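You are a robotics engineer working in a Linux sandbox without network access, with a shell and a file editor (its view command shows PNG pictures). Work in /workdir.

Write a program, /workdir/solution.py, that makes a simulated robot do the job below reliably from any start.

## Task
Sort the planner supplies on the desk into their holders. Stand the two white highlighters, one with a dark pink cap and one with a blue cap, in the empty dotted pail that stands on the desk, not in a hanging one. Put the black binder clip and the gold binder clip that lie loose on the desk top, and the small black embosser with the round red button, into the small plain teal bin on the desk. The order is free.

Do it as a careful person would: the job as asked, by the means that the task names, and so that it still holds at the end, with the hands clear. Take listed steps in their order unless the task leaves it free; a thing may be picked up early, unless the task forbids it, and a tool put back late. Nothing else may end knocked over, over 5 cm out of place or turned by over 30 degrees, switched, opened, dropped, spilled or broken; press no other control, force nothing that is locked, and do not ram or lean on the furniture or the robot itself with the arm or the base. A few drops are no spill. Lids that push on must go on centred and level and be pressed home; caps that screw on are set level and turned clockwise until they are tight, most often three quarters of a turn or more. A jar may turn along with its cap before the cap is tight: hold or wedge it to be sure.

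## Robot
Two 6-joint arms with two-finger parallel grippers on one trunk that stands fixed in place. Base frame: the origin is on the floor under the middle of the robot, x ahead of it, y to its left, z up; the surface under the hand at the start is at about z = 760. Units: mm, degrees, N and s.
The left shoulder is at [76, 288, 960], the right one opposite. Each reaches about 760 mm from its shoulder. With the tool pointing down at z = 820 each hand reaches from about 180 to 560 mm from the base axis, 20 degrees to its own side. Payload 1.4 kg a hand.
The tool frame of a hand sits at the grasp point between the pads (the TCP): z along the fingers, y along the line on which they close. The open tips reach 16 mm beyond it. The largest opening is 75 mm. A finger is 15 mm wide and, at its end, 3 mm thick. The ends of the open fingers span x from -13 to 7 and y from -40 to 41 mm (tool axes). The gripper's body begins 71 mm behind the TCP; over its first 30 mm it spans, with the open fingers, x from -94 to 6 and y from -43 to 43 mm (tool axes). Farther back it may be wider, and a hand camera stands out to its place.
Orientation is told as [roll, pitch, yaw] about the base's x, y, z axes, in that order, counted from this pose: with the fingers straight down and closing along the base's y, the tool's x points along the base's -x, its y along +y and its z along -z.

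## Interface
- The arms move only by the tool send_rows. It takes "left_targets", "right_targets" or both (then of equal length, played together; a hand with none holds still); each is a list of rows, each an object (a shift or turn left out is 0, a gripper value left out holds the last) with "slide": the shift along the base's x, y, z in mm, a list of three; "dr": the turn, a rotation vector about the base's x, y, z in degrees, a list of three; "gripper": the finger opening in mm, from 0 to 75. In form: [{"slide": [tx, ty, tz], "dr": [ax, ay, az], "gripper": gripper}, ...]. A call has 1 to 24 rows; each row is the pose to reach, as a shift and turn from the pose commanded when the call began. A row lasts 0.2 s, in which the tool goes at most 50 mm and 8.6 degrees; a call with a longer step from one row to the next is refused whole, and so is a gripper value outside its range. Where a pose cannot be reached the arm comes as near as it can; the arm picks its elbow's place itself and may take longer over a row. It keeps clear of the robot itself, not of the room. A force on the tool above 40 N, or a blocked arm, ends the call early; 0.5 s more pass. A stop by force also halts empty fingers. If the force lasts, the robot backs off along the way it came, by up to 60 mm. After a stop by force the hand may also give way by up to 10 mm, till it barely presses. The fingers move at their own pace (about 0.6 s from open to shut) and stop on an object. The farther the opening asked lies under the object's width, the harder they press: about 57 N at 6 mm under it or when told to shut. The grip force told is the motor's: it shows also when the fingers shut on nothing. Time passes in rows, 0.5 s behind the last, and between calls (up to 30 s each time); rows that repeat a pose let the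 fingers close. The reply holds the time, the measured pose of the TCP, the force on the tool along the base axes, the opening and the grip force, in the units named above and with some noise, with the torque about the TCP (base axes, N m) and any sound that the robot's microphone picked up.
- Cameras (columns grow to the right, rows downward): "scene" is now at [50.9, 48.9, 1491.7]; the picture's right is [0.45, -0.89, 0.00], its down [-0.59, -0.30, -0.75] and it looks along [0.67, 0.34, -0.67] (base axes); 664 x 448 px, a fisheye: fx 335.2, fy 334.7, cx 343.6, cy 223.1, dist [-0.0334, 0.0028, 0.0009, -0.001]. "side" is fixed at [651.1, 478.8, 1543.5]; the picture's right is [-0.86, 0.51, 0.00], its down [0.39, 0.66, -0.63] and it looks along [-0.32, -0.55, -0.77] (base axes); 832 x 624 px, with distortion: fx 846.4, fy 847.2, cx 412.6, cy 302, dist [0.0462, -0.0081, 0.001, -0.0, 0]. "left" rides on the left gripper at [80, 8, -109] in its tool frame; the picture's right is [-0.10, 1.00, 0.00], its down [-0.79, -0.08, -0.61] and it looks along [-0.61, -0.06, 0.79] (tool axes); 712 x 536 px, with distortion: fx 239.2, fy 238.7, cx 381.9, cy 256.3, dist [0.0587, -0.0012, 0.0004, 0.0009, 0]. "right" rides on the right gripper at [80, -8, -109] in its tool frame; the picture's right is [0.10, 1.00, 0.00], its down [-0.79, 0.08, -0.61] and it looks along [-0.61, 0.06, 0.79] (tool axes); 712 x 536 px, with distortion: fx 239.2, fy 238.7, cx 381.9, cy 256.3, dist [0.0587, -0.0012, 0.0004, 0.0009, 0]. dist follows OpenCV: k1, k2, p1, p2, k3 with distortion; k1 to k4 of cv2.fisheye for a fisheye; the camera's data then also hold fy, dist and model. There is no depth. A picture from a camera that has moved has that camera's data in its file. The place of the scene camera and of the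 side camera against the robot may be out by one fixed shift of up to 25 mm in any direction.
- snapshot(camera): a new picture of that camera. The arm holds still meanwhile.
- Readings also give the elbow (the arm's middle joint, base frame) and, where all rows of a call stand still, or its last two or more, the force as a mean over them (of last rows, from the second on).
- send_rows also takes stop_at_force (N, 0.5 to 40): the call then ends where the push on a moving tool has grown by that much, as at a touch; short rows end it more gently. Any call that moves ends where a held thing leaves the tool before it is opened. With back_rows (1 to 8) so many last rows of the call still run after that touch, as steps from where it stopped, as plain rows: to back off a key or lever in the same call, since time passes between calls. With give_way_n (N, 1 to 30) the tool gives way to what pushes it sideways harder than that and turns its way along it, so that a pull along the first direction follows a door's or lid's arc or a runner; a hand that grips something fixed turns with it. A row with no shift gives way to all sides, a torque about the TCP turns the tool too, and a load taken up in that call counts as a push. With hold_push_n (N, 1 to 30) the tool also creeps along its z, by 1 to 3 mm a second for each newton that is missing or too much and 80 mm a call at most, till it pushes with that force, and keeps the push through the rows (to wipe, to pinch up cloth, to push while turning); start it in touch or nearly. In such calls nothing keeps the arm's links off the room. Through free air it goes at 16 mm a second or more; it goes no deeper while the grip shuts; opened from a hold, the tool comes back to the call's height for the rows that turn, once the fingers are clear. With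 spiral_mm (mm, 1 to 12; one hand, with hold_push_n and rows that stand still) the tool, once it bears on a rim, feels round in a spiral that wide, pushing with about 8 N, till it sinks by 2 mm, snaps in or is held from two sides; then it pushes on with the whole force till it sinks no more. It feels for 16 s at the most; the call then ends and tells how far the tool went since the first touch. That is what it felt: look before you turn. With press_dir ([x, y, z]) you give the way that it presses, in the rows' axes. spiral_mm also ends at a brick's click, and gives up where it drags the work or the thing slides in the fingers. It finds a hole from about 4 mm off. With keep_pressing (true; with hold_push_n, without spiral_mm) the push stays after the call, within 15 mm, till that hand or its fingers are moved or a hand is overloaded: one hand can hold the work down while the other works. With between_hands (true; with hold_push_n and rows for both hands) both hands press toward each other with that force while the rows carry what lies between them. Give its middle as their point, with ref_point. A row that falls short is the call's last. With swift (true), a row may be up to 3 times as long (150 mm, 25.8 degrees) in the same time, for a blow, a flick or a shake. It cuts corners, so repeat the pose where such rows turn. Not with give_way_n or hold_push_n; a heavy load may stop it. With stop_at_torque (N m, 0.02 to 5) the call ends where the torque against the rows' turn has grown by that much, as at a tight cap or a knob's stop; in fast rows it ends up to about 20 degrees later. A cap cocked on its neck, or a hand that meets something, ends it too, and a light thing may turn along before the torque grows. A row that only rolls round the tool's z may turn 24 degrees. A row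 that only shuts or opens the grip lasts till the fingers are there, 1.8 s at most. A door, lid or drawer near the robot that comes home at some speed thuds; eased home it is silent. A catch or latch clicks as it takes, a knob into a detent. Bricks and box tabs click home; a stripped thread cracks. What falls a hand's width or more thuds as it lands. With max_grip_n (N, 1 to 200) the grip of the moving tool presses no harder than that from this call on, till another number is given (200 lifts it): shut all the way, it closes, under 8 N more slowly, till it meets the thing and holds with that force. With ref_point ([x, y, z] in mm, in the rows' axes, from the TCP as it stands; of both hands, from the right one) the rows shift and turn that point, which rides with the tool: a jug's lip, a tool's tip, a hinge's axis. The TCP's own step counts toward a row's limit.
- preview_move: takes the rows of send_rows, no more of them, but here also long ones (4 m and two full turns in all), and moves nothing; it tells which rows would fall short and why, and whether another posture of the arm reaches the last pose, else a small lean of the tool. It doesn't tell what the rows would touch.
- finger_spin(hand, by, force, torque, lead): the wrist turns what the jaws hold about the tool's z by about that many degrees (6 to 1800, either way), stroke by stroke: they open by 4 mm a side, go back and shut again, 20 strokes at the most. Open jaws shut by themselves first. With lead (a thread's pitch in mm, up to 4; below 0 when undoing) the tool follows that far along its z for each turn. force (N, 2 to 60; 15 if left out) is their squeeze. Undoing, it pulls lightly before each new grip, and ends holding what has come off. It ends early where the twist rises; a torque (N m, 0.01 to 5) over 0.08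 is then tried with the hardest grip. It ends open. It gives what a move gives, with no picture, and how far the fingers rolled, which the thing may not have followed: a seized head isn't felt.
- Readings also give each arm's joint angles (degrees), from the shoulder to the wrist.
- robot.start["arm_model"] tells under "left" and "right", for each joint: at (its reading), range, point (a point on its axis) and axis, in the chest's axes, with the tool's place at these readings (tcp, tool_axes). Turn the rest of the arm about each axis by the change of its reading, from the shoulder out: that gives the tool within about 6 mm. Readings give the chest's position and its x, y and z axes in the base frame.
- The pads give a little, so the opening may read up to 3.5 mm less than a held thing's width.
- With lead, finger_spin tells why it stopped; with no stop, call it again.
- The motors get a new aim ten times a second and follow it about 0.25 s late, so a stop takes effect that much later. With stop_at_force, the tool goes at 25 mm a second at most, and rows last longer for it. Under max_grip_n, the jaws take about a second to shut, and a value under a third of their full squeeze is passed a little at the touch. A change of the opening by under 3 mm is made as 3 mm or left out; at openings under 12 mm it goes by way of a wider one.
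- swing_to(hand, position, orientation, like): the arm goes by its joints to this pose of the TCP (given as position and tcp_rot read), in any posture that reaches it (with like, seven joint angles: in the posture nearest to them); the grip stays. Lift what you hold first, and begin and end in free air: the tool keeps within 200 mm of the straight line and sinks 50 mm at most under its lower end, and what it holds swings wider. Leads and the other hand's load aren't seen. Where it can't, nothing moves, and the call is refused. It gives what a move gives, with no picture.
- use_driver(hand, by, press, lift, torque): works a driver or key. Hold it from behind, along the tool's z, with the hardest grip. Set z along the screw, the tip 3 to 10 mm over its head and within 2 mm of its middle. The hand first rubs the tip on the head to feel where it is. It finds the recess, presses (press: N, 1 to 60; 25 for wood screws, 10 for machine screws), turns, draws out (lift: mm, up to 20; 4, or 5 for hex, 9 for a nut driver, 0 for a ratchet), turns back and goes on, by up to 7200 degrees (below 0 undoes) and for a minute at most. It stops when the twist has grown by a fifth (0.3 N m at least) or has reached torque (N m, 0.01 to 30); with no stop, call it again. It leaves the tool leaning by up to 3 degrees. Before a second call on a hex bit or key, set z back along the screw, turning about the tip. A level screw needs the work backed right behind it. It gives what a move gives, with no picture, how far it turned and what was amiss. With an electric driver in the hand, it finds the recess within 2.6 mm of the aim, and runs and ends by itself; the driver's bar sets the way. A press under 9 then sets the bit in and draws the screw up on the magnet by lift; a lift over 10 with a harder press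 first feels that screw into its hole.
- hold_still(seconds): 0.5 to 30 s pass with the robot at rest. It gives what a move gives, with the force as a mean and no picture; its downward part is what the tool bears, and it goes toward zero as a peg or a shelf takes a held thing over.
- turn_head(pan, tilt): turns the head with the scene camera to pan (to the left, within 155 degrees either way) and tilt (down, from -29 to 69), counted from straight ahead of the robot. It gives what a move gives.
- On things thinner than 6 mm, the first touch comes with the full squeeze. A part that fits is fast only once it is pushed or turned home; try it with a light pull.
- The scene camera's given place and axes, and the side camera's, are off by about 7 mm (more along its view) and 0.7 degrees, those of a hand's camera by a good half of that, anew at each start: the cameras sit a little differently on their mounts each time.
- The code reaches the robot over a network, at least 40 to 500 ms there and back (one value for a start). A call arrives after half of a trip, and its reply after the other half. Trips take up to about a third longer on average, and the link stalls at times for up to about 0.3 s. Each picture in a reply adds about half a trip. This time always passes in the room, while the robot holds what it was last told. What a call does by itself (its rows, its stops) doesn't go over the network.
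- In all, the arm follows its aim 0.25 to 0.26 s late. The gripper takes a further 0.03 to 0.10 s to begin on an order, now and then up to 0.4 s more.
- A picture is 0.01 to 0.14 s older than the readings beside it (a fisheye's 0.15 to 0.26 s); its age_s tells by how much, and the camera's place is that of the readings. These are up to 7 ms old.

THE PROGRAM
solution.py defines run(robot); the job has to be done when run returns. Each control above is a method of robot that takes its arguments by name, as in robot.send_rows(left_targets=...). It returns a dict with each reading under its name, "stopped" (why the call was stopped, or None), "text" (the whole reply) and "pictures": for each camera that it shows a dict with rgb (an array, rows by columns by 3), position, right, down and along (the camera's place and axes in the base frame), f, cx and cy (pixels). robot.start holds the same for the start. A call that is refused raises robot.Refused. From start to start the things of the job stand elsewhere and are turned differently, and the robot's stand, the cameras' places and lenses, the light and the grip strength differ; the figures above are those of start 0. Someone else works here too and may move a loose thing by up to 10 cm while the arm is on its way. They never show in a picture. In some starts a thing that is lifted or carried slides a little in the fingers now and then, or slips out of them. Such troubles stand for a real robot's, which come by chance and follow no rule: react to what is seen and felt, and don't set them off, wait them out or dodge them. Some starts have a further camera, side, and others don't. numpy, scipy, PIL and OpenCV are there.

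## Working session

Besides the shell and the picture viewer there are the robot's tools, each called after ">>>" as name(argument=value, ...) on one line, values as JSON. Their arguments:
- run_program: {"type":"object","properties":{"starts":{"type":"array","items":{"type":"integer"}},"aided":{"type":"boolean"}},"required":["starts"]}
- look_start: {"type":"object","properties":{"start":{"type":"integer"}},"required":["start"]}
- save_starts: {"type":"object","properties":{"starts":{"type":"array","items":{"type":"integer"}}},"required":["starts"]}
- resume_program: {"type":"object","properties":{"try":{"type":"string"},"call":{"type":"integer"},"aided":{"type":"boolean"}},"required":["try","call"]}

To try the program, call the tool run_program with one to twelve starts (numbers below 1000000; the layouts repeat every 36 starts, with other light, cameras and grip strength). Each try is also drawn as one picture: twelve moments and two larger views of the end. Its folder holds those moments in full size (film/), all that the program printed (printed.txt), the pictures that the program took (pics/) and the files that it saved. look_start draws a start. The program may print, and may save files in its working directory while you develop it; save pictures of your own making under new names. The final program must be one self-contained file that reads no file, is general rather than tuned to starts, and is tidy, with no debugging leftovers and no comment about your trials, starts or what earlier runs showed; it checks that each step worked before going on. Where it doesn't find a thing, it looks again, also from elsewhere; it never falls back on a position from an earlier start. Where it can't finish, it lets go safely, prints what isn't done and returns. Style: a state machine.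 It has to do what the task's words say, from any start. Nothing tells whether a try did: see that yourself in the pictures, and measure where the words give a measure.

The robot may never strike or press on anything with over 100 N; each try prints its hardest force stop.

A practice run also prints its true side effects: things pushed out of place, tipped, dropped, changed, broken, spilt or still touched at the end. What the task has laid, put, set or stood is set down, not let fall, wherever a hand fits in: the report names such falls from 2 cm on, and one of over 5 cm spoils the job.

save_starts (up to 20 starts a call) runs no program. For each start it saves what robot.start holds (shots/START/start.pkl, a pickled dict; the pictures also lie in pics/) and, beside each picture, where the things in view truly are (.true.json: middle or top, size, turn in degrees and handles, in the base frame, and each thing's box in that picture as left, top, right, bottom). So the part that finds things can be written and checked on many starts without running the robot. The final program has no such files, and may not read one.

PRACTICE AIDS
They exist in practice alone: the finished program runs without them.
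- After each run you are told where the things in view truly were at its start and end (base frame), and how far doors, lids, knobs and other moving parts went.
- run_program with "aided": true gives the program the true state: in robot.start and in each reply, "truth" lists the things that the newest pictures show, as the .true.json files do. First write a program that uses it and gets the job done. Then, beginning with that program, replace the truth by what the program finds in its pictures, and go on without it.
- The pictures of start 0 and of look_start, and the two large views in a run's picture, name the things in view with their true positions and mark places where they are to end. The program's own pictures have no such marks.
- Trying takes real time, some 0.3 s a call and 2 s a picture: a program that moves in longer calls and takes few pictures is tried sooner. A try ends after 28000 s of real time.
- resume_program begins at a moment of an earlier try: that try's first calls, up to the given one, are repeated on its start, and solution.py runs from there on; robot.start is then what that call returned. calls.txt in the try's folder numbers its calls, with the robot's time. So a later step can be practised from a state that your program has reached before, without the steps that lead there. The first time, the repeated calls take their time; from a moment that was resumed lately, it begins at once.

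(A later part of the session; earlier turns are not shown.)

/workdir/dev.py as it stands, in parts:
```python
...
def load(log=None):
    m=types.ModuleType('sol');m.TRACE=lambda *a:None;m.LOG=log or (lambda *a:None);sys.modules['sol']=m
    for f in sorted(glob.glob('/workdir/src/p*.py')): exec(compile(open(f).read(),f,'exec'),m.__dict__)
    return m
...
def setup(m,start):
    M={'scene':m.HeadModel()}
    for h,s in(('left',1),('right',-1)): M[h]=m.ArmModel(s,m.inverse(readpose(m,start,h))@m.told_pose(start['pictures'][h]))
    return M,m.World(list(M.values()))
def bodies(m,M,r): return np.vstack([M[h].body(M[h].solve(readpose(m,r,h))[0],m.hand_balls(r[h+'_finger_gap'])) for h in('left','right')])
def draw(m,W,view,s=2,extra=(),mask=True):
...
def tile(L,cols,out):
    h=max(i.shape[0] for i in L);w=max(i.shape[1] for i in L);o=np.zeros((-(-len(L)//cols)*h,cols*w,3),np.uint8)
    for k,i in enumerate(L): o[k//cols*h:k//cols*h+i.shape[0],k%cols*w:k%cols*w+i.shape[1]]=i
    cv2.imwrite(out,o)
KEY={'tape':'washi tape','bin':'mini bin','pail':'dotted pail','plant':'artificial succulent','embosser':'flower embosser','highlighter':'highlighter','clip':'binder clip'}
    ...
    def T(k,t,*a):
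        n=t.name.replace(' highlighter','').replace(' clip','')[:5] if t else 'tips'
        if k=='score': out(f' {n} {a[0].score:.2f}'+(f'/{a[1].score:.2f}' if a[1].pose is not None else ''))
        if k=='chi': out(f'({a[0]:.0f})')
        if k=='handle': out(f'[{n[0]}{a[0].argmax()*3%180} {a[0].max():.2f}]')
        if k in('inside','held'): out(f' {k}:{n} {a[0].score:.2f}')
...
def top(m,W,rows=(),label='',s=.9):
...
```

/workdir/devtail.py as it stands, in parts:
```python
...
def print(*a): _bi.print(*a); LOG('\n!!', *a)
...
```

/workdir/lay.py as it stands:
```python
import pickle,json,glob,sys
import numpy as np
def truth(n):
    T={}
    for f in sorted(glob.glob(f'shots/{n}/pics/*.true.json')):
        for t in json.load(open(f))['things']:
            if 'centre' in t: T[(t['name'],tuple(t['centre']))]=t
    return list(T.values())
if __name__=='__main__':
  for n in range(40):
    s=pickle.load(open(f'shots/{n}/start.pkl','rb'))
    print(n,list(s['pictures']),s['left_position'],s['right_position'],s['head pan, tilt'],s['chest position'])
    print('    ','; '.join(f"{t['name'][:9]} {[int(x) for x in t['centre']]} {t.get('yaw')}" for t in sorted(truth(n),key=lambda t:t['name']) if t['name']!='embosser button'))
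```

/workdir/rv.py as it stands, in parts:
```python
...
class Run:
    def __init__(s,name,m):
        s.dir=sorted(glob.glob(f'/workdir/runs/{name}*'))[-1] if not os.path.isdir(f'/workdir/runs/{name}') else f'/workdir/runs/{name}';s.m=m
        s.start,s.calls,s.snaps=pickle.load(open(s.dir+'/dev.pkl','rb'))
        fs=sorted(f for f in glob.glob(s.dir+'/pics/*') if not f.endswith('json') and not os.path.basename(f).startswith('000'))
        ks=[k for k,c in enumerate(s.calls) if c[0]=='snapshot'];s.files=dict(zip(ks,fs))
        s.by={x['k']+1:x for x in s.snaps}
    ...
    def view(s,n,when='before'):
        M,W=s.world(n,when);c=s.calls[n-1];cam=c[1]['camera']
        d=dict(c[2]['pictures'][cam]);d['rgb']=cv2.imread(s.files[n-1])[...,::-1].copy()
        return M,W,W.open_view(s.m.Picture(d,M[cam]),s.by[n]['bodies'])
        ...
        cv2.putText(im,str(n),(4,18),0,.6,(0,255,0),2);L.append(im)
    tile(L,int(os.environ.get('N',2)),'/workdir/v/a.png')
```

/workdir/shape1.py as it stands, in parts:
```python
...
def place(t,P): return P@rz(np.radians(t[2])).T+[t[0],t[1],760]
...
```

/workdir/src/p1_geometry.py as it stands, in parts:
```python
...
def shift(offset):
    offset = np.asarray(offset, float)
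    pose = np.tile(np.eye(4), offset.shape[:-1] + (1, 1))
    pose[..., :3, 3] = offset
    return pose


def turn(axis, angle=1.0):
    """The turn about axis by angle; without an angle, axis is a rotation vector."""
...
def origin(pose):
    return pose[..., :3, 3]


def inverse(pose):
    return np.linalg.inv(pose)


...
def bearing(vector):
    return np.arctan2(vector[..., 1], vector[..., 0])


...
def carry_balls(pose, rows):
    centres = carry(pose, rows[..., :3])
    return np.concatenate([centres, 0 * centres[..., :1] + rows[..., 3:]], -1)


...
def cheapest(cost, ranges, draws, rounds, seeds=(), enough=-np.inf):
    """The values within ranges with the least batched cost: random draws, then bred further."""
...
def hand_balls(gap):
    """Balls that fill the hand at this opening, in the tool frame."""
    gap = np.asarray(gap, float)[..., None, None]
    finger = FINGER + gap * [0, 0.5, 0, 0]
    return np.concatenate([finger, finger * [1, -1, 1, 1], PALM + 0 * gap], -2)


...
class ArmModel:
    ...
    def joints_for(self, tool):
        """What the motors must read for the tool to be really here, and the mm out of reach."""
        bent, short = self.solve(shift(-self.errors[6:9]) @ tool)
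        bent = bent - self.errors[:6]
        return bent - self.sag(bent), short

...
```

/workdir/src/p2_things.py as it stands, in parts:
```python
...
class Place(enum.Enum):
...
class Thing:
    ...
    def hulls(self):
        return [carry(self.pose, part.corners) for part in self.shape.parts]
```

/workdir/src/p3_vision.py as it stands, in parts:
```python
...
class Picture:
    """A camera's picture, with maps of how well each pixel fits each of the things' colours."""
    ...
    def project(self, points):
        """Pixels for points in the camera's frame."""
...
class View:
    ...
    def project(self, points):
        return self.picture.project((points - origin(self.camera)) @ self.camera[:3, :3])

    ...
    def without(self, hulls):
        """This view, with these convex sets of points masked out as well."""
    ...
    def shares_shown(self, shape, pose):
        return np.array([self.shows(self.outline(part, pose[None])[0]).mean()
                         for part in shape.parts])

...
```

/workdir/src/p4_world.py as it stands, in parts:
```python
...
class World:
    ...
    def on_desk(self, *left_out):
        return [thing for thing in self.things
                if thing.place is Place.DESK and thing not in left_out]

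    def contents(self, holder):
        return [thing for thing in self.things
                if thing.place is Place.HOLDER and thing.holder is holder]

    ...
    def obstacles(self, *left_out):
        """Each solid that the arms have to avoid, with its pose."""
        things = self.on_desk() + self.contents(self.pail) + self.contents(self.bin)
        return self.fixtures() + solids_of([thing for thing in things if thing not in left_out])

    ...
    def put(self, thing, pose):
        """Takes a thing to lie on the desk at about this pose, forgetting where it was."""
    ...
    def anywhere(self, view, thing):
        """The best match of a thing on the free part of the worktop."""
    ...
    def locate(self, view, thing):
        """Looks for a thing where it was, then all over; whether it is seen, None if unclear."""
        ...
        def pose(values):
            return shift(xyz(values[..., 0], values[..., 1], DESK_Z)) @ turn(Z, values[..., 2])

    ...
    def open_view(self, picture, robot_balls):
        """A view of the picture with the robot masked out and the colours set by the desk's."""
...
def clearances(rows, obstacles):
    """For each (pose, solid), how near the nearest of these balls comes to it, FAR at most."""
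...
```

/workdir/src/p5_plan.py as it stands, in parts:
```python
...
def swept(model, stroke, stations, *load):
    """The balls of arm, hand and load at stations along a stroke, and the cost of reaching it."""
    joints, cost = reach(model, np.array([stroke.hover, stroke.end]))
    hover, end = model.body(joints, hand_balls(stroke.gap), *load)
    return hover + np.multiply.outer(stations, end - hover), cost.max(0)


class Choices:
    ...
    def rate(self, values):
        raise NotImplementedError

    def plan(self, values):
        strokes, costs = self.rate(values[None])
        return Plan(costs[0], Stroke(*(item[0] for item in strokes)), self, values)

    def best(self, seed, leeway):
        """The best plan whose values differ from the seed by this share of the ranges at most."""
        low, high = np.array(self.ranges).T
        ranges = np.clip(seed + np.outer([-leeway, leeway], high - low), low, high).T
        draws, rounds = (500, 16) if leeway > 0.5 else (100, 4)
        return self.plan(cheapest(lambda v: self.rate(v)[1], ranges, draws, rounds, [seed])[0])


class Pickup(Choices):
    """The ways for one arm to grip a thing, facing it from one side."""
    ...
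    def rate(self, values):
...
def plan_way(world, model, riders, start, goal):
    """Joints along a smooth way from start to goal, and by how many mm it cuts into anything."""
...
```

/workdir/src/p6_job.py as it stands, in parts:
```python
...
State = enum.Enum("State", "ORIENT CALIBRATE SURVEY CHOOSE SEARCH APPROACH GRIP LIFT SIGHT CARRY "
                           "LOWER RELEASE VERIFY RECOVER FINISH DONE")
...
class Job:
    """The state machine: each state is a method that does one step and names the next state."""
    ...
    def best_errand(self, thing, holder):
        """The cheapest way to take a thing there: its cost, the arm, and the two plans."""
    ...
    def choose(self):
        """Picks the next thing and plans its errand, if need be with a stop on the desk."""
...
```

```bash
cd /workdir && export OMP_NUM_THREADS=1; cat > lg.py <<'EOF'
"""lg.py RUN [from to] : compact log (no moves unless M=1)"""
import sys,re,glob,os
d=sorted(glob.glob(f'/workdir/runs/{sys.argv[1]}*'))[-1] if not os.path.isdir('/workdir/runs/'+sys.argv[1]) else '/workdir/runs/'+sys.argv[1]
a,b=(int(sys.argv[2]),int(sys.argv[3])) if len(sys.argv)>2 else (0,9999);k=0;out=''
for l in open(d+'/dev.txt'):
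    l=re.sub(r' +',' ',l.strip()).replace('[ ','[');n=re.match(r'(?:pic )?(\d+) ',l)
    if n: k=int(n[1])
    if not a<=k<=b: continue
    if l[:1].isdigit():
        if os.environ.get('M') or '##' in l: out+='\n  '+l[:230]
        else: out+=' .'
    elif l.startswith('pic') and not os.environ.get('V'):
        l=re.sub(r' (?:bin|pail|blue|pink|embos|gold|black) (?:0\.[6-9]\d|1\.\d\d)(?:/[\d.]+)?(?=[ d]|$)| (?:tips|plant|tape) [-\d./]+(?=[ d]|$)|desk \[.*?\] \S+ \S+|(?<=\d) \[[^]]{34,}\]','',l);out+=' |'+l[4:].replace(' left:','L').replace(' right:','R').replace(' scene:','S')
    else: out+='\n'+(l if os.environ.get('V') else re.sub(r'^== (\w+) (\w+) (?:clip |highlighter )?(l|r)\w+',r'\1 \2 \3',l))
print(out)
EOF
python3 lg.py 009
cat > t2.py <<'EOF'
from dev import *
import lay
m=load();np.set_printoptions(precision=2)
def world(n):
    st=pickle.load(open(f'shots/{n}/start.pkl','rb'));J=m.Job(types.SimpleNamespace(start=st));W=J.world;T=[t for t in lay.truth(n) if t['centre'][2]<860]
    M=dict(zip(('scene','left','right'),W.models))
    yaw=-np.pi/4*(n%36 in(12,31));su=[t for t in T if 'succ' in t['name']]
    if not su: return None
    W.desk=m.shift([*su[0]['centre'][:2],760])@m.turn(m.Z,yaw)@m.shift([-323,1,0])
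    for t in W.things:
        c=[u for u in T if u['name']==KEY[t.name.split()[-1]]]
        if c: u=c[0];T.remove(u);W.put(t,m.shift([*u['centre'][:2],760])@m.turn(m.Z,u['yaw']*m.DEG)@m.shift([0,7*('clip' in t.name),0]))
    if W.pail.place!=m.Place.DESK: W.locate(W.open_view(m.Picture(st['pictures']['scene'],M['scene']),bodies(m,M,st)),W.pail)
    return J
if __name__=='__main__':
  for n in map(int,sys.argv[1:]):
    J=world(n);out=f'{n:2d}';t0=time.time()
    if J is None: print(n,'no plant');continue
    W=J.world
    for t in W.things: J.searches[t]=2
    while J.choose() is m.State.APPROACH:
        t,a,p=J.thing,J.arm,J.plan;t.held=m.inverse(p.stroke.end)@t.pose;t.place=m.Place.HAND;a.load=t
        s=J.next_plan.choices.best(J.next_plan.values,1);load_=m.carry_balls(t.held,t.shape.balls)
        w,cut=m.plan_way(W,a.model,[m.hand_balls(s.stroke.gap),load_],a.model.joints_for(p.stroke.hover)[0],a.model.joints_for(s.stroke.hover)[0])
        r0=m.clearances(m.swept(a.model,p.stroke,np.linspace(0,1,30))[0],W.obstacles(t)).min()
        r1=m.clearances(m.swept(a.model,s.stroke,np.linspace(0,1,30),load_)[0],W.obstacles(t,*W.contents(t.holder))).min()
        t.place=m.Place.HOLDER if s.choices.holder else m.Place.DESK;t.pose=s.stroke.end@t.held;a.load=None
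        if t not in W.pens or not s.choices.holder: t.pose=m.shift([*t.pose[:2,3],764 if s.choices.holder else 760])@m.turn(m.Z,m.bearing(t.pose[:3,0]))
        out+=f' |{t.name[:3]}{"" if s.choices.holder else "*"} {a.name[0]} {p.cost:.1f}>{s.cost:.1f} d{s.values[5]:.0f} r{r0:.0f},{r1:.0f}'+(f' CUT{cut:.0f}' if cut else '')
    print(out,[t.name[:3]+t.place.name[0] for t in J.supplies if t.place is not m.Place.HOLDER] or '',flush=True)
EOF
(python3 t2.py $(seq 0 17) > p_a.txt 2>&1 &); python3 t2.py $(seq 18 35) > p_b.txt 2>&1; sleep 20; cat p_a.txt p_b.txt
```

```text
ORIENT None l . . |4S bin 0.00/1.00 pail 0.00/0.81 blue 0.00/1.24 pink 0.00/1.31 embos 0.00/0.96 gold 0.00/1.18 black 0.00/1.07
CALIBRATE None l . |6L
CALIBRATE None l . |8L
CALIBRATE None l . |10L
CALIBRATE None l . |12L embos 1.10(18)
CALIBRATE None l . . |15R
CALIBRATE None l . |17R blue 0.15/0.32
CALIBRATE None l . |19R
CALIBRATE None l . |21R
CALIBRATE None l
SURVEY None l . |23S
CHOOSE None l errands gold clip bin [2.9, 0.6, 26.9, 7.8]
APPROACH gold l . |25L blue 0.70(15) cost 0.16 0.09 [0. 0.27 0. 0. 9.65 -0.15 26.14] . . . |29L cost 0.09 0.09 [0. 0.27 0. 0. 9.65 -0.15 26.14] . . |32L gold 0.26/0.39 |33S
!! approach: the gold clip is not where it was
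RECOVER gold l . .
CALIBRATE gold l
SURVEY gold l . |37S
CHOOSE gold l errands gold clip bin [3.0, 0.6, 26.9, 7.6]
APPROACH gold l . |39L cost 0.07 0.04 [0. 0. -0. 0. 9.62 -0.12 27.65] . . . |43L bin 0.58 cost 0.04 0.04 [0. 0. -0. 0. 9.62 -0.12 27.65] . . |46L cost 0.04 0.04 [0. 0. -0. 0. 9.62 -0.12 27.65]
GRIP gold l .
LIFT gold l . |49L held:gold 1.02>1.08 [-1.1 0.1 1.5 0.3 1.6 -0. ]
CARRY gold l cost 0.53 [-0.38 -0.16 0.18 10.3 -6.93 8.05 0. 0. ] .
LOWER gold l |51L held:gold 0.95>0.99 [-0.9 0.6 1.4 -0.2 -0. -0.2] cost 0.53 0.52 . . |54L cost 0.52 0.52 . . . |58L pink 0.54/0.76 cost 0.52 0.52
RELEASE gold l . .
VERIFY gold l . |62L gold 0.00/0.60 inside:gold 1.01
SURVEY gold l . |64S gold 0.00
CHOOSE gold l errands black clip bin [1.9, 1.3, 7.9, 24.1]
APPROACH black l . . |67L pink 0.51 cost 0.41 0.29 [0. 0.49 0. 0. 9.45 0.06 24.49] . . . |71L pink 0.40 cost 0.29 0.3 [0. 0.49 0. 0. 9.45 0.06 24.49] . . |74L pink 0.54 cost 0.3 0.29 [0. 0.49 0. 0. 9.45 0.06 24.49]
GRIP black l .
LIFT black l . |77L held:black 0.79>0.95 [-1.1 -0. 0.6 0.1 1.6 -0. ] pink 0.41
CARRY black l cost 0.81 [-0.16 -0.11 0.07 8.13 7.55 16.92 0. 0. ] .
LOWER black l |79L held:black 0.89>0.95 [-0.4 0.8 0.4 -0.1 0.2 -0.3] cost 0.81 0.8 . . |82L cost 0.8 0.8 . . |85L cost 0.8 0.8
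RELEASE black l . .
VERIFY black l . |89L blue 0.80(21) black 0.00/0.67 inside:black 0.89
SURVEY black l . |91S gold 0.00/0.19 black 0.00/0.62
CHOOSE black l errands blue highlighter pail [11.7, 38.7, 0.8, 0.3]
APPROACH blue r . . |94R tips 0.55(15) embos 0.76(23) cost 0.04 0.02 . . . |98R cost 0.02 0.02 . . . . |103R blue 0.90(14) cost 0.02 0.02
GRIP blue r .
LIFT blue r . |106R held:blue 0.63>0.72 [1. -0.3 -4.8 -0.5 3.2 -0.4]
SIGHT blue r . |108R held:blue 0.71>0.80 [-1.4 0.6 -2.8 -0.2 1.8 0.4]
CARRY blue r cost 0.28 [-0.6 0.08 0.03 -1.76 -21.54 9.62 -3.31 -20.88] .
LOWER blue r |110R held:blue 0.33>0.47 [-1.5 -0. 0.4 0. 1.7 0.1] |111S cost 0.28 0.27 . . . |115R cost 0.27 0.27 . . |118R cost 0.27 0.27
RELEASE blue r . .
VERIFY blue r . |122R blue 0.00/0.43 inside:blue 0.80
SURVEY blue r . |124S blue 0.00/0.33 gold 0.00 black 0.00/0.68
CHOOSE blue r errands pink highlighter pail [0.8, 1.8, 22.6, 1.4]
APPROACH pink l . . |127L cost 0.47 0.35 [0. 0.19 0. 49.28 10. 0.18 19.45] . . . |131L cost 0.35 0.35 [0. 0.19 0. 49.28 10. 0.18 19.45] . . . . |136L cost 0.35 0.35 [0. 0.19 0. 49.28 10. 0.18 19.45]
GRIP pink l .
LIFT pink l . |139L held:pink 0.85>0.98 [0.8 0.4 -3.1 0. 2.9 0.5] embos 0.89(16)
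SIGHT pink l . |141L held:pink 0.80>0.83 [1. -0. 0.6 0.3 2.1 -0. ]
CARRY pink l cost 0.44 [-0.7 -0.15 -0.2 9.97 23.8 9.99 -11.7 13.24] .
LOWER pink l |143L held:pink 0.80>0.82 [-0.1 -0.2 0.2 0. -0.5 -0.1] |144S cost 0.44 0.43 . . |147L cost 0.43 0.43 . . |150L pail 0.99(16) cost 0.43 0.44 .
RELEASE pink l . .
VERIFY pink l . |155L pink 0.00/0.76 inside:pink 0.52
SURVEY pink l . |157S blue 0.00/0.41 pink 0.00/0.35 gold 0.00/0.44 black 0.00/0.65
CHOOSE pink l errands embosser bin [2.0, 2.1, 2.8, 2.7]
APPROACH embosser l . . |160L cost 0.33 0.32 [1.49 0.71 0.01 0. 4.08 0.17 26.84] . . |163L pail 0.68(16) cost 0.32 0.32 [1.49 0.71 0.01 0. 4.08 0.17 26.84] . . . |167L cost 0.32 0.32 [1.49 0.71 0.01 0. 4.08 0.17 26.84]
GRIP embosser l .
LIFT embosser l . |170L held:embos 0.74>0.99 [-2.1 0.1 5.4 0. 1. -0.4]
CARRY embosser l cost 1.6 [-0.45 -0.07 -0.11 -0.13 0.68 4.17 0. 0. ] .
LOWER embosser l |172L held:embos 1.07>1.12 [-0.1 0.1 -0.5 0. 0.2 0.2] cost 1.6 1.6 . . |175L cost 1.6 1.6 . . . |179L cost 1.6 1.6
RELEASE embosser l . .
VERIFY embosser l . |183L bin 0.47/0.23 embos 0.00/0.19 inside:embos 0.69
SURVEY embosser l . |185S blue 0.00/0.50 pink 0.00/0.56 embos 0.00/0.35 gold 0.00/0.25 black 0.00/0.66
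CHOOSE embosser l
FINISH embosser l
!! Done: the gold clip is in the bin.
!! Done: the black clip is in the bin.
!! Done: the blue highlighter is in the pail.
!! Done: the pink highlighter is in the pail.
!! Done: the embosser is in the bin.
!! real 549 cpu 36 calls 185 pics 64
 0 |gol l 0.2>0.5 d6 r21,11 |bla l 0.0>1.0 d17 r34,6 |blu r 0.2>0.0 d5 r20,14 |pin r 0.5>0.2 d5 r53,11 |emb l 0.2>0.4 d17 r16,12 
 1 |gol l 0.1>0.5 d6 r18,11 |bla l 0.0>1.2 d19 r40,13 |blu r 0.1>0.2 d7 r31,13 |pin l 0.8>0.5 d7 r33,9 |emb l 0.5>0.6 d17 r17,11 
 2 |gol l 0.2>0.6 d8 r16,10 |bla l 0.2>1.0 d19 r17,10 |blu r 0.0>0.1 d7 r31,13 |pin r 0.0>0.2 d6 r39,10 |emb l 0.2>0.6 d17 r19,8 
 3 |gol l 0.0>0.5 d5 r31,11 |bla l 0.3>1.2 d19 r13,14 |blu r 0.6>0.4 d8 r17,9 |pin r 0.0>0.1 d9 r65,14 |emb l 0.7>0.4 d16 r23,13 
 4 |gol l 0.1>0.3 d10 r36,9 |bla l 0.4>0.7 d17 r11,11 |blu l 0.1>0.1 d6 r62,14 |pin r 0.4>0.7 d7 r19,6 |emb l 0.9>0.4 d17 r20,13 
 5 |gol l 3.8>0.5 d5 r3,10 |bla l 0.1>0.9 d14 r16,14 |blu r 0.1>0.1 d5 r66,14 |pin r 0.1>0.3 d6 r17,9 |emb l 0.6>0.5 d17 r39,13 
 6 |gol l 0.5>0.6 d7 r12,12 |bla l 0.5>0.8 d17 r10,12 |blu l 0.1>0.1 d8 r14,13 |pin r 0.0>0.4 d9 r37,10 |emb l 0.6>0.5 d17 r17,11 
 7 |gol l 0.5>0.5 d8 r12,11 |bla l 0.4>1.3 d14 r16,9 |blu r 0.0>0.1 d7 r20,14 |pin r 0.0>0.1 d7 r24,13 |emb r 0.5>0.6 d17 r18,11 
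 8 |gol l 0.5>0.6 d8 r12,11 |bla l 0.0>0.9 d17 r25,11 |blu l 0.0>0.1 d7 r40,14 |pin l 0.5>0.4 d6 r63,9 |emb l 0.5>0.4 d17 r20,12 
 9 |gol l 2.3>0.6 d8 r20,11 |bla l 0.1>1.2 d19 r27,13 |blu r 0.5>0.3 d8 r26,14 |pin l 0.1>0.1 d7 r60,15 |emb r 1.1>0.6 d17 r16,8 
10 no plant
11 |gol l 1.0>0.3 d6 r7,9 |bla l 0.2>0.6 d16 r39,12 |blu r 0.7>0.1 d8 r10,13 |pin r 0.8>0.3 d8 r47,11 |emb l 2.0>0.4 d16 r6,13 
12 |gol r 0.5>0.6 d9 r15,11 |bla r 0.2>0.7 d17 r15,8 |blu r 0.7>0.3 d7 r8,9 |pin l 1.0>0.3 d7 r7,10 |emb r 0.9>0.6 d17 r14,8 
13 no plant
14 |gol l 0.1>0.5 d4 r24,12 |bla l 0.3>0.8 d16 r13,12 |blu l 0.0>0.1 d8 r45,14 |pin r 0.5>0.3 d6 r13,10 |emb* l 10.1>0.1 d1 r-0,58 |emb l 0.2>0.6 d17 r40,13 
15 |gol l 0.1>0.5 d8 r43,11 |bla l 0.0>1.1 d19 r33,13 |blu r 0.0>0.1 d5 r19,15 |pin r 0.2>0.4 d9 r60,9 |emb r 0.6>0.4 d17 r17,12 
16 |gol l 0.1>0.5 d9 r37,12 |bla l 0.1>0.9 d17 r52,11 |blu l 0.3>0.1 d9 r17,13 |pin r 0.3>0.4 d7 r65,9 |emb l 0.4>0.4 d17 r30,13 
17 no plant
18 |gol l 2.9>0.5 d6 r3,11 |bla l 0.1>0.8 d17 r18,11 |blu r 1.8>0.1 d7 r11,15 |pin r 0.1>1.6 d7 r64,15 |emb l 0.6>0.5 d17 r17,11 
19 |gol l 2.9>0.3 d9 r3,10 |bla l 0.1>0.8 d13 r25,14 |blu r 0.4>0.1 d7 r15,12 |pin r 0.3>0.1 d9 r65,15 |emb r 3.6>0.7 d18 r2,13 
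20 |gol l 0.1>0.6 d8 r17,11 |bla l 0.2>0.8 d17 r22,12 |blu l 1.0>1.4 d10 r15,3 |pin r 0.1>0.1 d6 r18,14 ['embD']
21 |gol l 0.0>0.5 d10 r22,12 |bla l 1.2>1.1 d19 r5,14 |blu l 0.5>0.2 d8 r13,11 |pin l 1.2>0.8 d8 r58,7 |emb l 1.9>0.5 d17 r7,12 
22 no plant
23 |gol l 2.3>0.5 d7 r5,11 |bla l 0.3>1.1 d17 r13,14 |blu r 0.3>0.1 d8 r22,14 |pin l 0.7>0.3 d6 r16,12 |emb l 1.4>0.6 d17 r9,12 
24 |gol l 0.0>0.5 d7 r21,12 |bla l 0.2>0.8 d17 r24,12 |blu r 0.4>0.2 d7 r29,12 |pin l 0.1>0.1 d7 r64,13 |emb l 0.4>0.6 d17 r39,10 
25 |gol l 0.1>0.6 d6 r33,11 |bla l 0.0>0.9 d17 r57,13 |blu r 0.3>0.2 d9 r35,13 |pin l 0.2>0.2 d7 r64,14 |emb r 0.5>0.5 d17 r16,12 
26 |gol l 0.2>0.6 d9 r34,11 |bla l 0.1>0.9 d16 r25,11 |blu r 0.2>0.1 d6 r17,14 |pin r 0.0>0.4 d10 r65,10 |emb l 0.6>0.4 d17 r16,12 
27 |gol l 0.1>0.6 d9 r17,11 |bla l 0.1>1.1 d18 r45,12 |blu r 0.0>0.1 d6 r40,14 |pin r 0.1>0.4 d10 r29,10 |emb r 0.6>0.7 d18 r18,12 
28 |gol l 0.0>0.6 d8 r19,10 |bla l 0.1>0.9 d17 r21,11 |blu l 0.3>0.0 d5 r17,14 |pin r 0.2>0.2 d6 r30,10 |emb l 0.5>0.4 d17 r16,12 
29 |gol l 0.1>0.5 d5 r28,12 |bla l 0.1>1.2 d19 r31,10 |blu r 0.2>0.1 d5 r65,15 |pin r 0.4>0.2 d6 r24,11 |emb l 0.8>0.4 d17 r20,13 
30 |gol l 0.1>0.5 d6 r25,10 |bla l 0.2>0.8 d17 r17,13 |blu r 0.0>0.1 d8 r42,14 |pin r 0.0>0.1 d7 r34,14 |emb l 0.6>0.4 d17 r12,12 
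31 no plant
32 |gol l 0.0>0.5 d7 r45,12 |bla l 0.3>1.1 d19 r18,10 |blu r 0.0>0.1 d8 r30,14 |pin r 0.1>0.4 d9 r70,9 |emb l 0.5>0.5 d17 r14,12 
33 no plant
34 |gol l 0.1>0.6 d7 r41,11 |bla l 0.1>1.1 d16 r21,13 |blu r 0.6>0.2 d7 r33,13 |pin r 0.0>0.1 d6 r37,14 |emb l 1.9>0.5 d17 r5,13 
35 |gol l 0.1>0.5 d9 r36,11 |bla l 0.0>0.9 d14 r46,12 |blu r 0.5>0.2 d8 r18,14 |pin l 0.2>0.1 d7 r38,13 |emb l 1.0>0.6 d18 r14,12 
```

```bash
cd /workdir && export OMP_NUM_THREADS=1; cat > ph.py <<'EOF'
"""ph.py RUN pic:thing ... : where the desk-wide search lands"""
from rv import *
m=load();R=Run(sys.argv[1],m);L=[]
for a in sys.argv[2:]:
    n,name=a.split(':');M,W,v=R.view(int(n),'after');t=[t for t in W.things if t.name.startswith(name)][0]
    v=v.without([h for o in W.on_desk(t) for h in o.hulls()]);s=W.anywhere(v,t);print(a,round(s.score,2),m.origin(m.inverse(W.desk)@s.pose),v.shares_shown(t.shape,s.pose))
    im=draw(m,W,v,2,[(t.shape,s.pose)]);im=cv2.getRectSubPix(im,(480,480),tuple(2*v.project(m.origin(s.pose)[None])[0]));cv2.putText(im,a,(4,18),0,.6,(0,255,0),2);L.append(im)
tile(L,3,'/workdir/v/a.png')
EOF
python3 ph.py 009 32:gold 17:blue 124:black 89:black 155:pink 62:gold
python3 - <<'EOF'
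from t2 import *
L=[]
for n in(14,20,19):
    J=world(n);W=J.world
    for t in W.clips+W.pens: t.place=m.Place.UNKNOWN
    c,a,p,s=J.best_errand(W.embosser,None);print(n,c,a.name,p.values,m.origin(W.embosser.pose),m.bearing(W.embosser.pose[:3,0])/m.DEG,m.origin(W.desk))
    L.append(top(m,W,[m.swept(a.model,p.stroke,[1])[0][0]],str(n),.75))
tile(L,3,'v/b.png')
EOF
```

```text
32:gold 0.23 [ 26.4 -59.1   0.1] [1.]
17:blue 0.33 [  58.1 -247.5   -0.1] [0.6 0. ]
124:black 0.66 [ 371.5 -370.7   -0.1] [1.]
89:black 0.67 [ 179.1 -359.8    0. ] [1.]
155:pink 0.46 [ 384.  -192.5    0.2] [0.8 1. ]
62:gold 0.61 [ 334.8 -316.9    0.2] [0.8]
14 11.523012175082192 right [-1.3   1.07  0.23  0.    7.91  0.36 12.02] [623.  76. 760.] -89.99999999999999 [272. 148. 760.]
20 43.9049210175805 left [-1.26  1.09  0.05  0.    9.78  0.09 10.4 ] [623.  26. 760.] -89.99999999999999 [272.  98. 760.]
19 4.007453951616934 right [-0.07  1.04  0.11  0.    5.01  0.01 11.62] [616.  62. 760.] 13.000000000000002 [272. 148. 760.]
```

View /workdir/v/a.png

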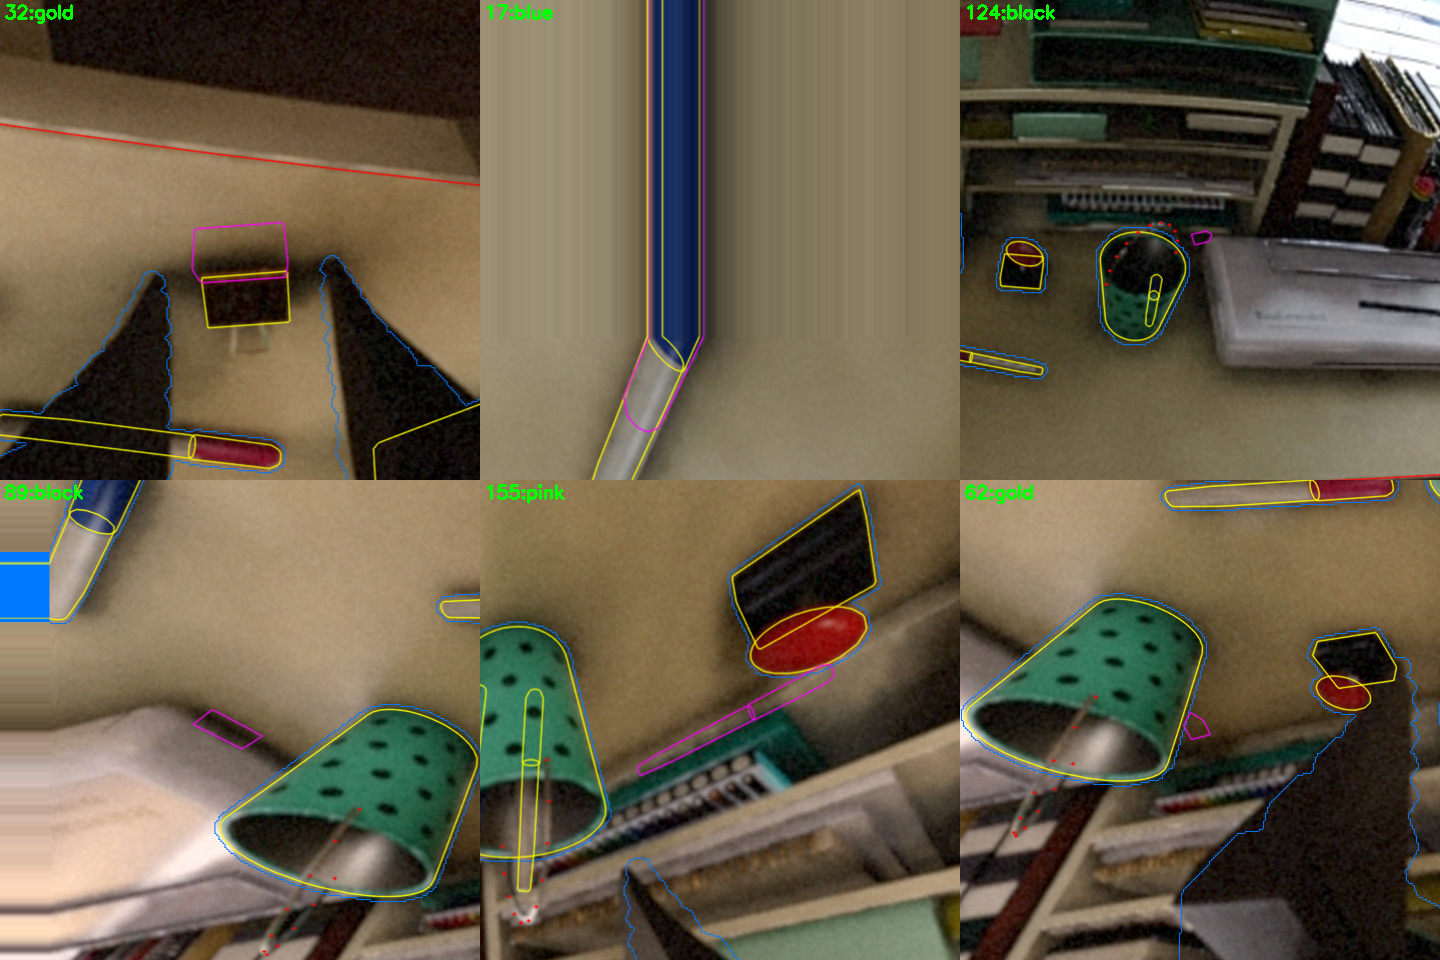

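View /workdir/v/b.png

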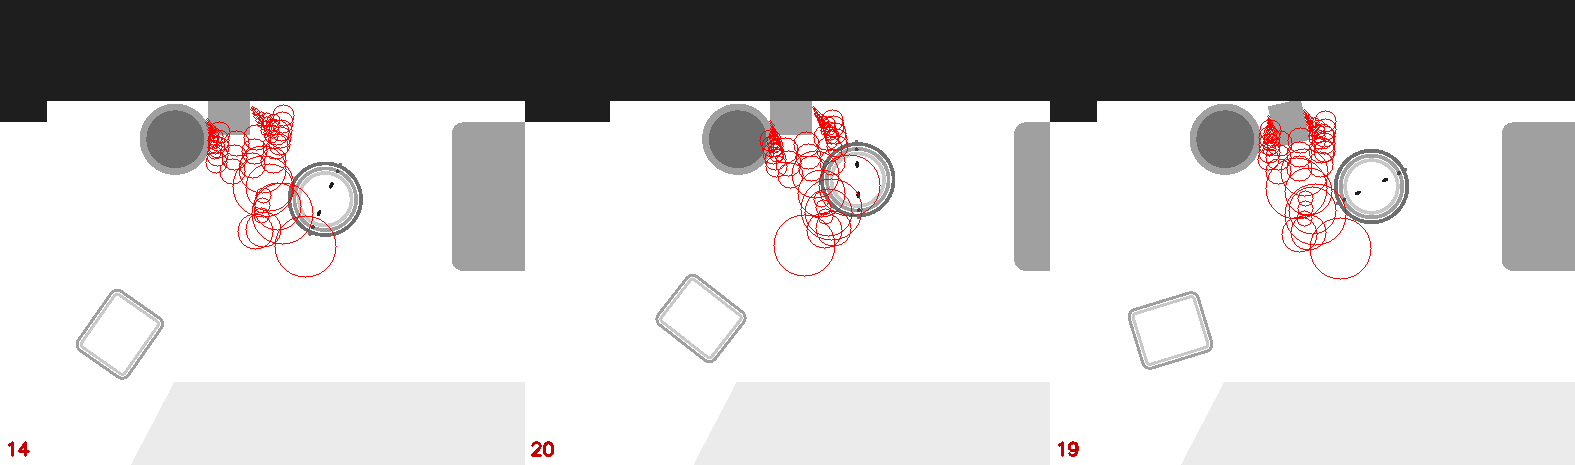

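```bash
cd /workdir && export OMP_NUM_THREADS=1; cat > t4.py <<'EOF'
from t2 import *
L=[]
for n in(20,14):
    J=world(n);W=J.world
    for t in W.clips+W.pens: t.place=m.Place.UNKNOWN
    print([(t.name,m.origin(t.pose)[:2]) for t in W.on_desk()])
    names=list(m.FURNITURE)+['r']*4+[t.name for t in W.on_desk(W.embosser) for s in t.shape.solids];best=[]
    for a in J.arms:
      for side in(0,np.pi):
       for lo,hi in((-90,-45),(-45,45),(45,90)):
        P=m.Pickup(W,a.model,W.embosser,side);P.ranges[2]=(-.8,.8);P.ranges[0]=(lo*m.DEG,hi*m.DEG);P.ranges[1]=(-.5,1.4);P.ranges[6]=(6,28)
        v,c=m.cheapest(lambda v:P.rate(v)[1],P.ranges,2000,40);p=P.plan(v)
        r=m.clearances(m.swept(a.model,p.stroke,np.linspace(0,1,9))[0],W.obstacles(W.embosser)).min(1)
        if c<45:print(n,a.name,side>0,round(c,1),(v/[m.DEG,m.DEG,m.DEG,1,1,m.DEG,1]).round(),[(k,round(float(x))) for k,x in zip(names,r) if x<5]);best.append((c,a,p))
    for c,a,p in sorted(best,key=lambda x:x[0])[:2]: L.append(top(m,W,[m.swept(a.model,p.stroke,[1])[0][0]],f'{n} {c:.1f}',1.1)[100:420,220:600])
tile(L,4,'v/b.png')
EOF
python3 t4.py; ls shots/20/pics
```

```text
[('bin', array([356., 146.])), ('pail', array([541., -63.])), ('embosser', array([623.,  26.])), ('plant', array([595.,  97.]))]
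20 left False 25.1 [-45. -18.  28.   0.  10. -12.   6.] [('hutch', 3), ('pail', -13), ('pail', 3), ('plant', 0)]
20 left False 21.9 [10. 20. 46.  0. 10. 25.  7.] [('hutch', 3), ('pail', -15), ('pail', 5), ('plant', 4), ('plant', 5)]
20 left False 44.5 [46. 40. 42.  0. 10. 18. 10.] [('hutch', 3), ('pail', -17), ('pail', -12), ('plant', 4), ('plant', 3)]
20 left True 35.9 [-72.  62.   3.   0.  10.   7.   6.] [('pail', -17), ('pail', 3), ('plant', -2), ('plant', -3)]
20 left True 44.7 [-45.  60. -46.   0.  10.  30.  23.] [('hutch', 4), ('pail', -26), ('pail', 3), ('plant', -5), ('plant', 4)]
20 right False 21.7 [14. 23. 43.  0. 10. 18.  6.] [('hutch', 3), ('pail', -11), ('plant', 3)]
20 right False 40.4 [45. 47. 42.  0. 10. 48.  6.] [('hutch', 4), ('pail', -16), ('plant', -3), ('plant', -4)]
20 right True 40.2 [-45.  63. -46.   0.  10.  30.  19.] [('hutch', 5), ('pail', -25), ('plant', -1)]
20 right True 29.8 [ -7.  35. -26.   0.  10.  14.   6.] [('hutch', 0), ('pail', -18), ('pail', -3), ('plant', 3)]
[('bin', array([335., 221.])), ('pail', array([515., -53.])), ('embosser', array([623.,  76.])), ('plant', array([595., 147.]))]
14 left False 14.8 [-45. -13.  30.   0.  10.  -9.   6.] [('hutch', 3), ('pail', 3), ('plant', -5), ('plant', 4)]
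14 left False 6.8 [-34. -11.  29.   0.  10. -16.   6.] [('hutch', 2), ('pail', 2), ('plant', 4)]
14 left False 7.7 [90. 51. 29.  0. 10.  0.  6.] [('pail', 3), ('plant', 2)]
14 left True 7.4 [-72.  62.  10.   0.  10.  21.   6.] [('plant', 1)]
14 left True 19.9 [-38.  60. -16.   0.  10.  11.   6.] [('hutch', 1), ('pail', -8), ('pail', 3), ('plant', 4)]
14 right False 7.4 [45. 33. 35.  0. 10. 22.  6.] [('hutch', 3), ('organiser', 3), ('pail', 2), ('plant', 4)]
14 right False 7.2 [90. 49. 30.  0. 10. -0.  6.] [('hutch', 3), ('organiser', 3), ('pail', 3), ('plant', 3)]
14 right True 7.4 [-73.  61.  11.   0.  10.  18.   6.] [('plant', 1)]
14 right True 8.9 [  2.  41. -27.   0.  10.  21.   6.] [('hutch', -1)]
14 right True 19.0 [ 45.  -3. -45.   0.  10. -27.   6.] [('hutch', 3), ('organiser', 3), ('pail', 3), ('pail', 3), ('plant', -1), ('plant', -2)]
000_left.json
000_left.png
000_left.true.json
000_right.json
000_right.png
000_right.true.json
000_scene.json
000_scene.png
000_scene.true.json
000_side.json
000_side.png
000_side.true.json
```

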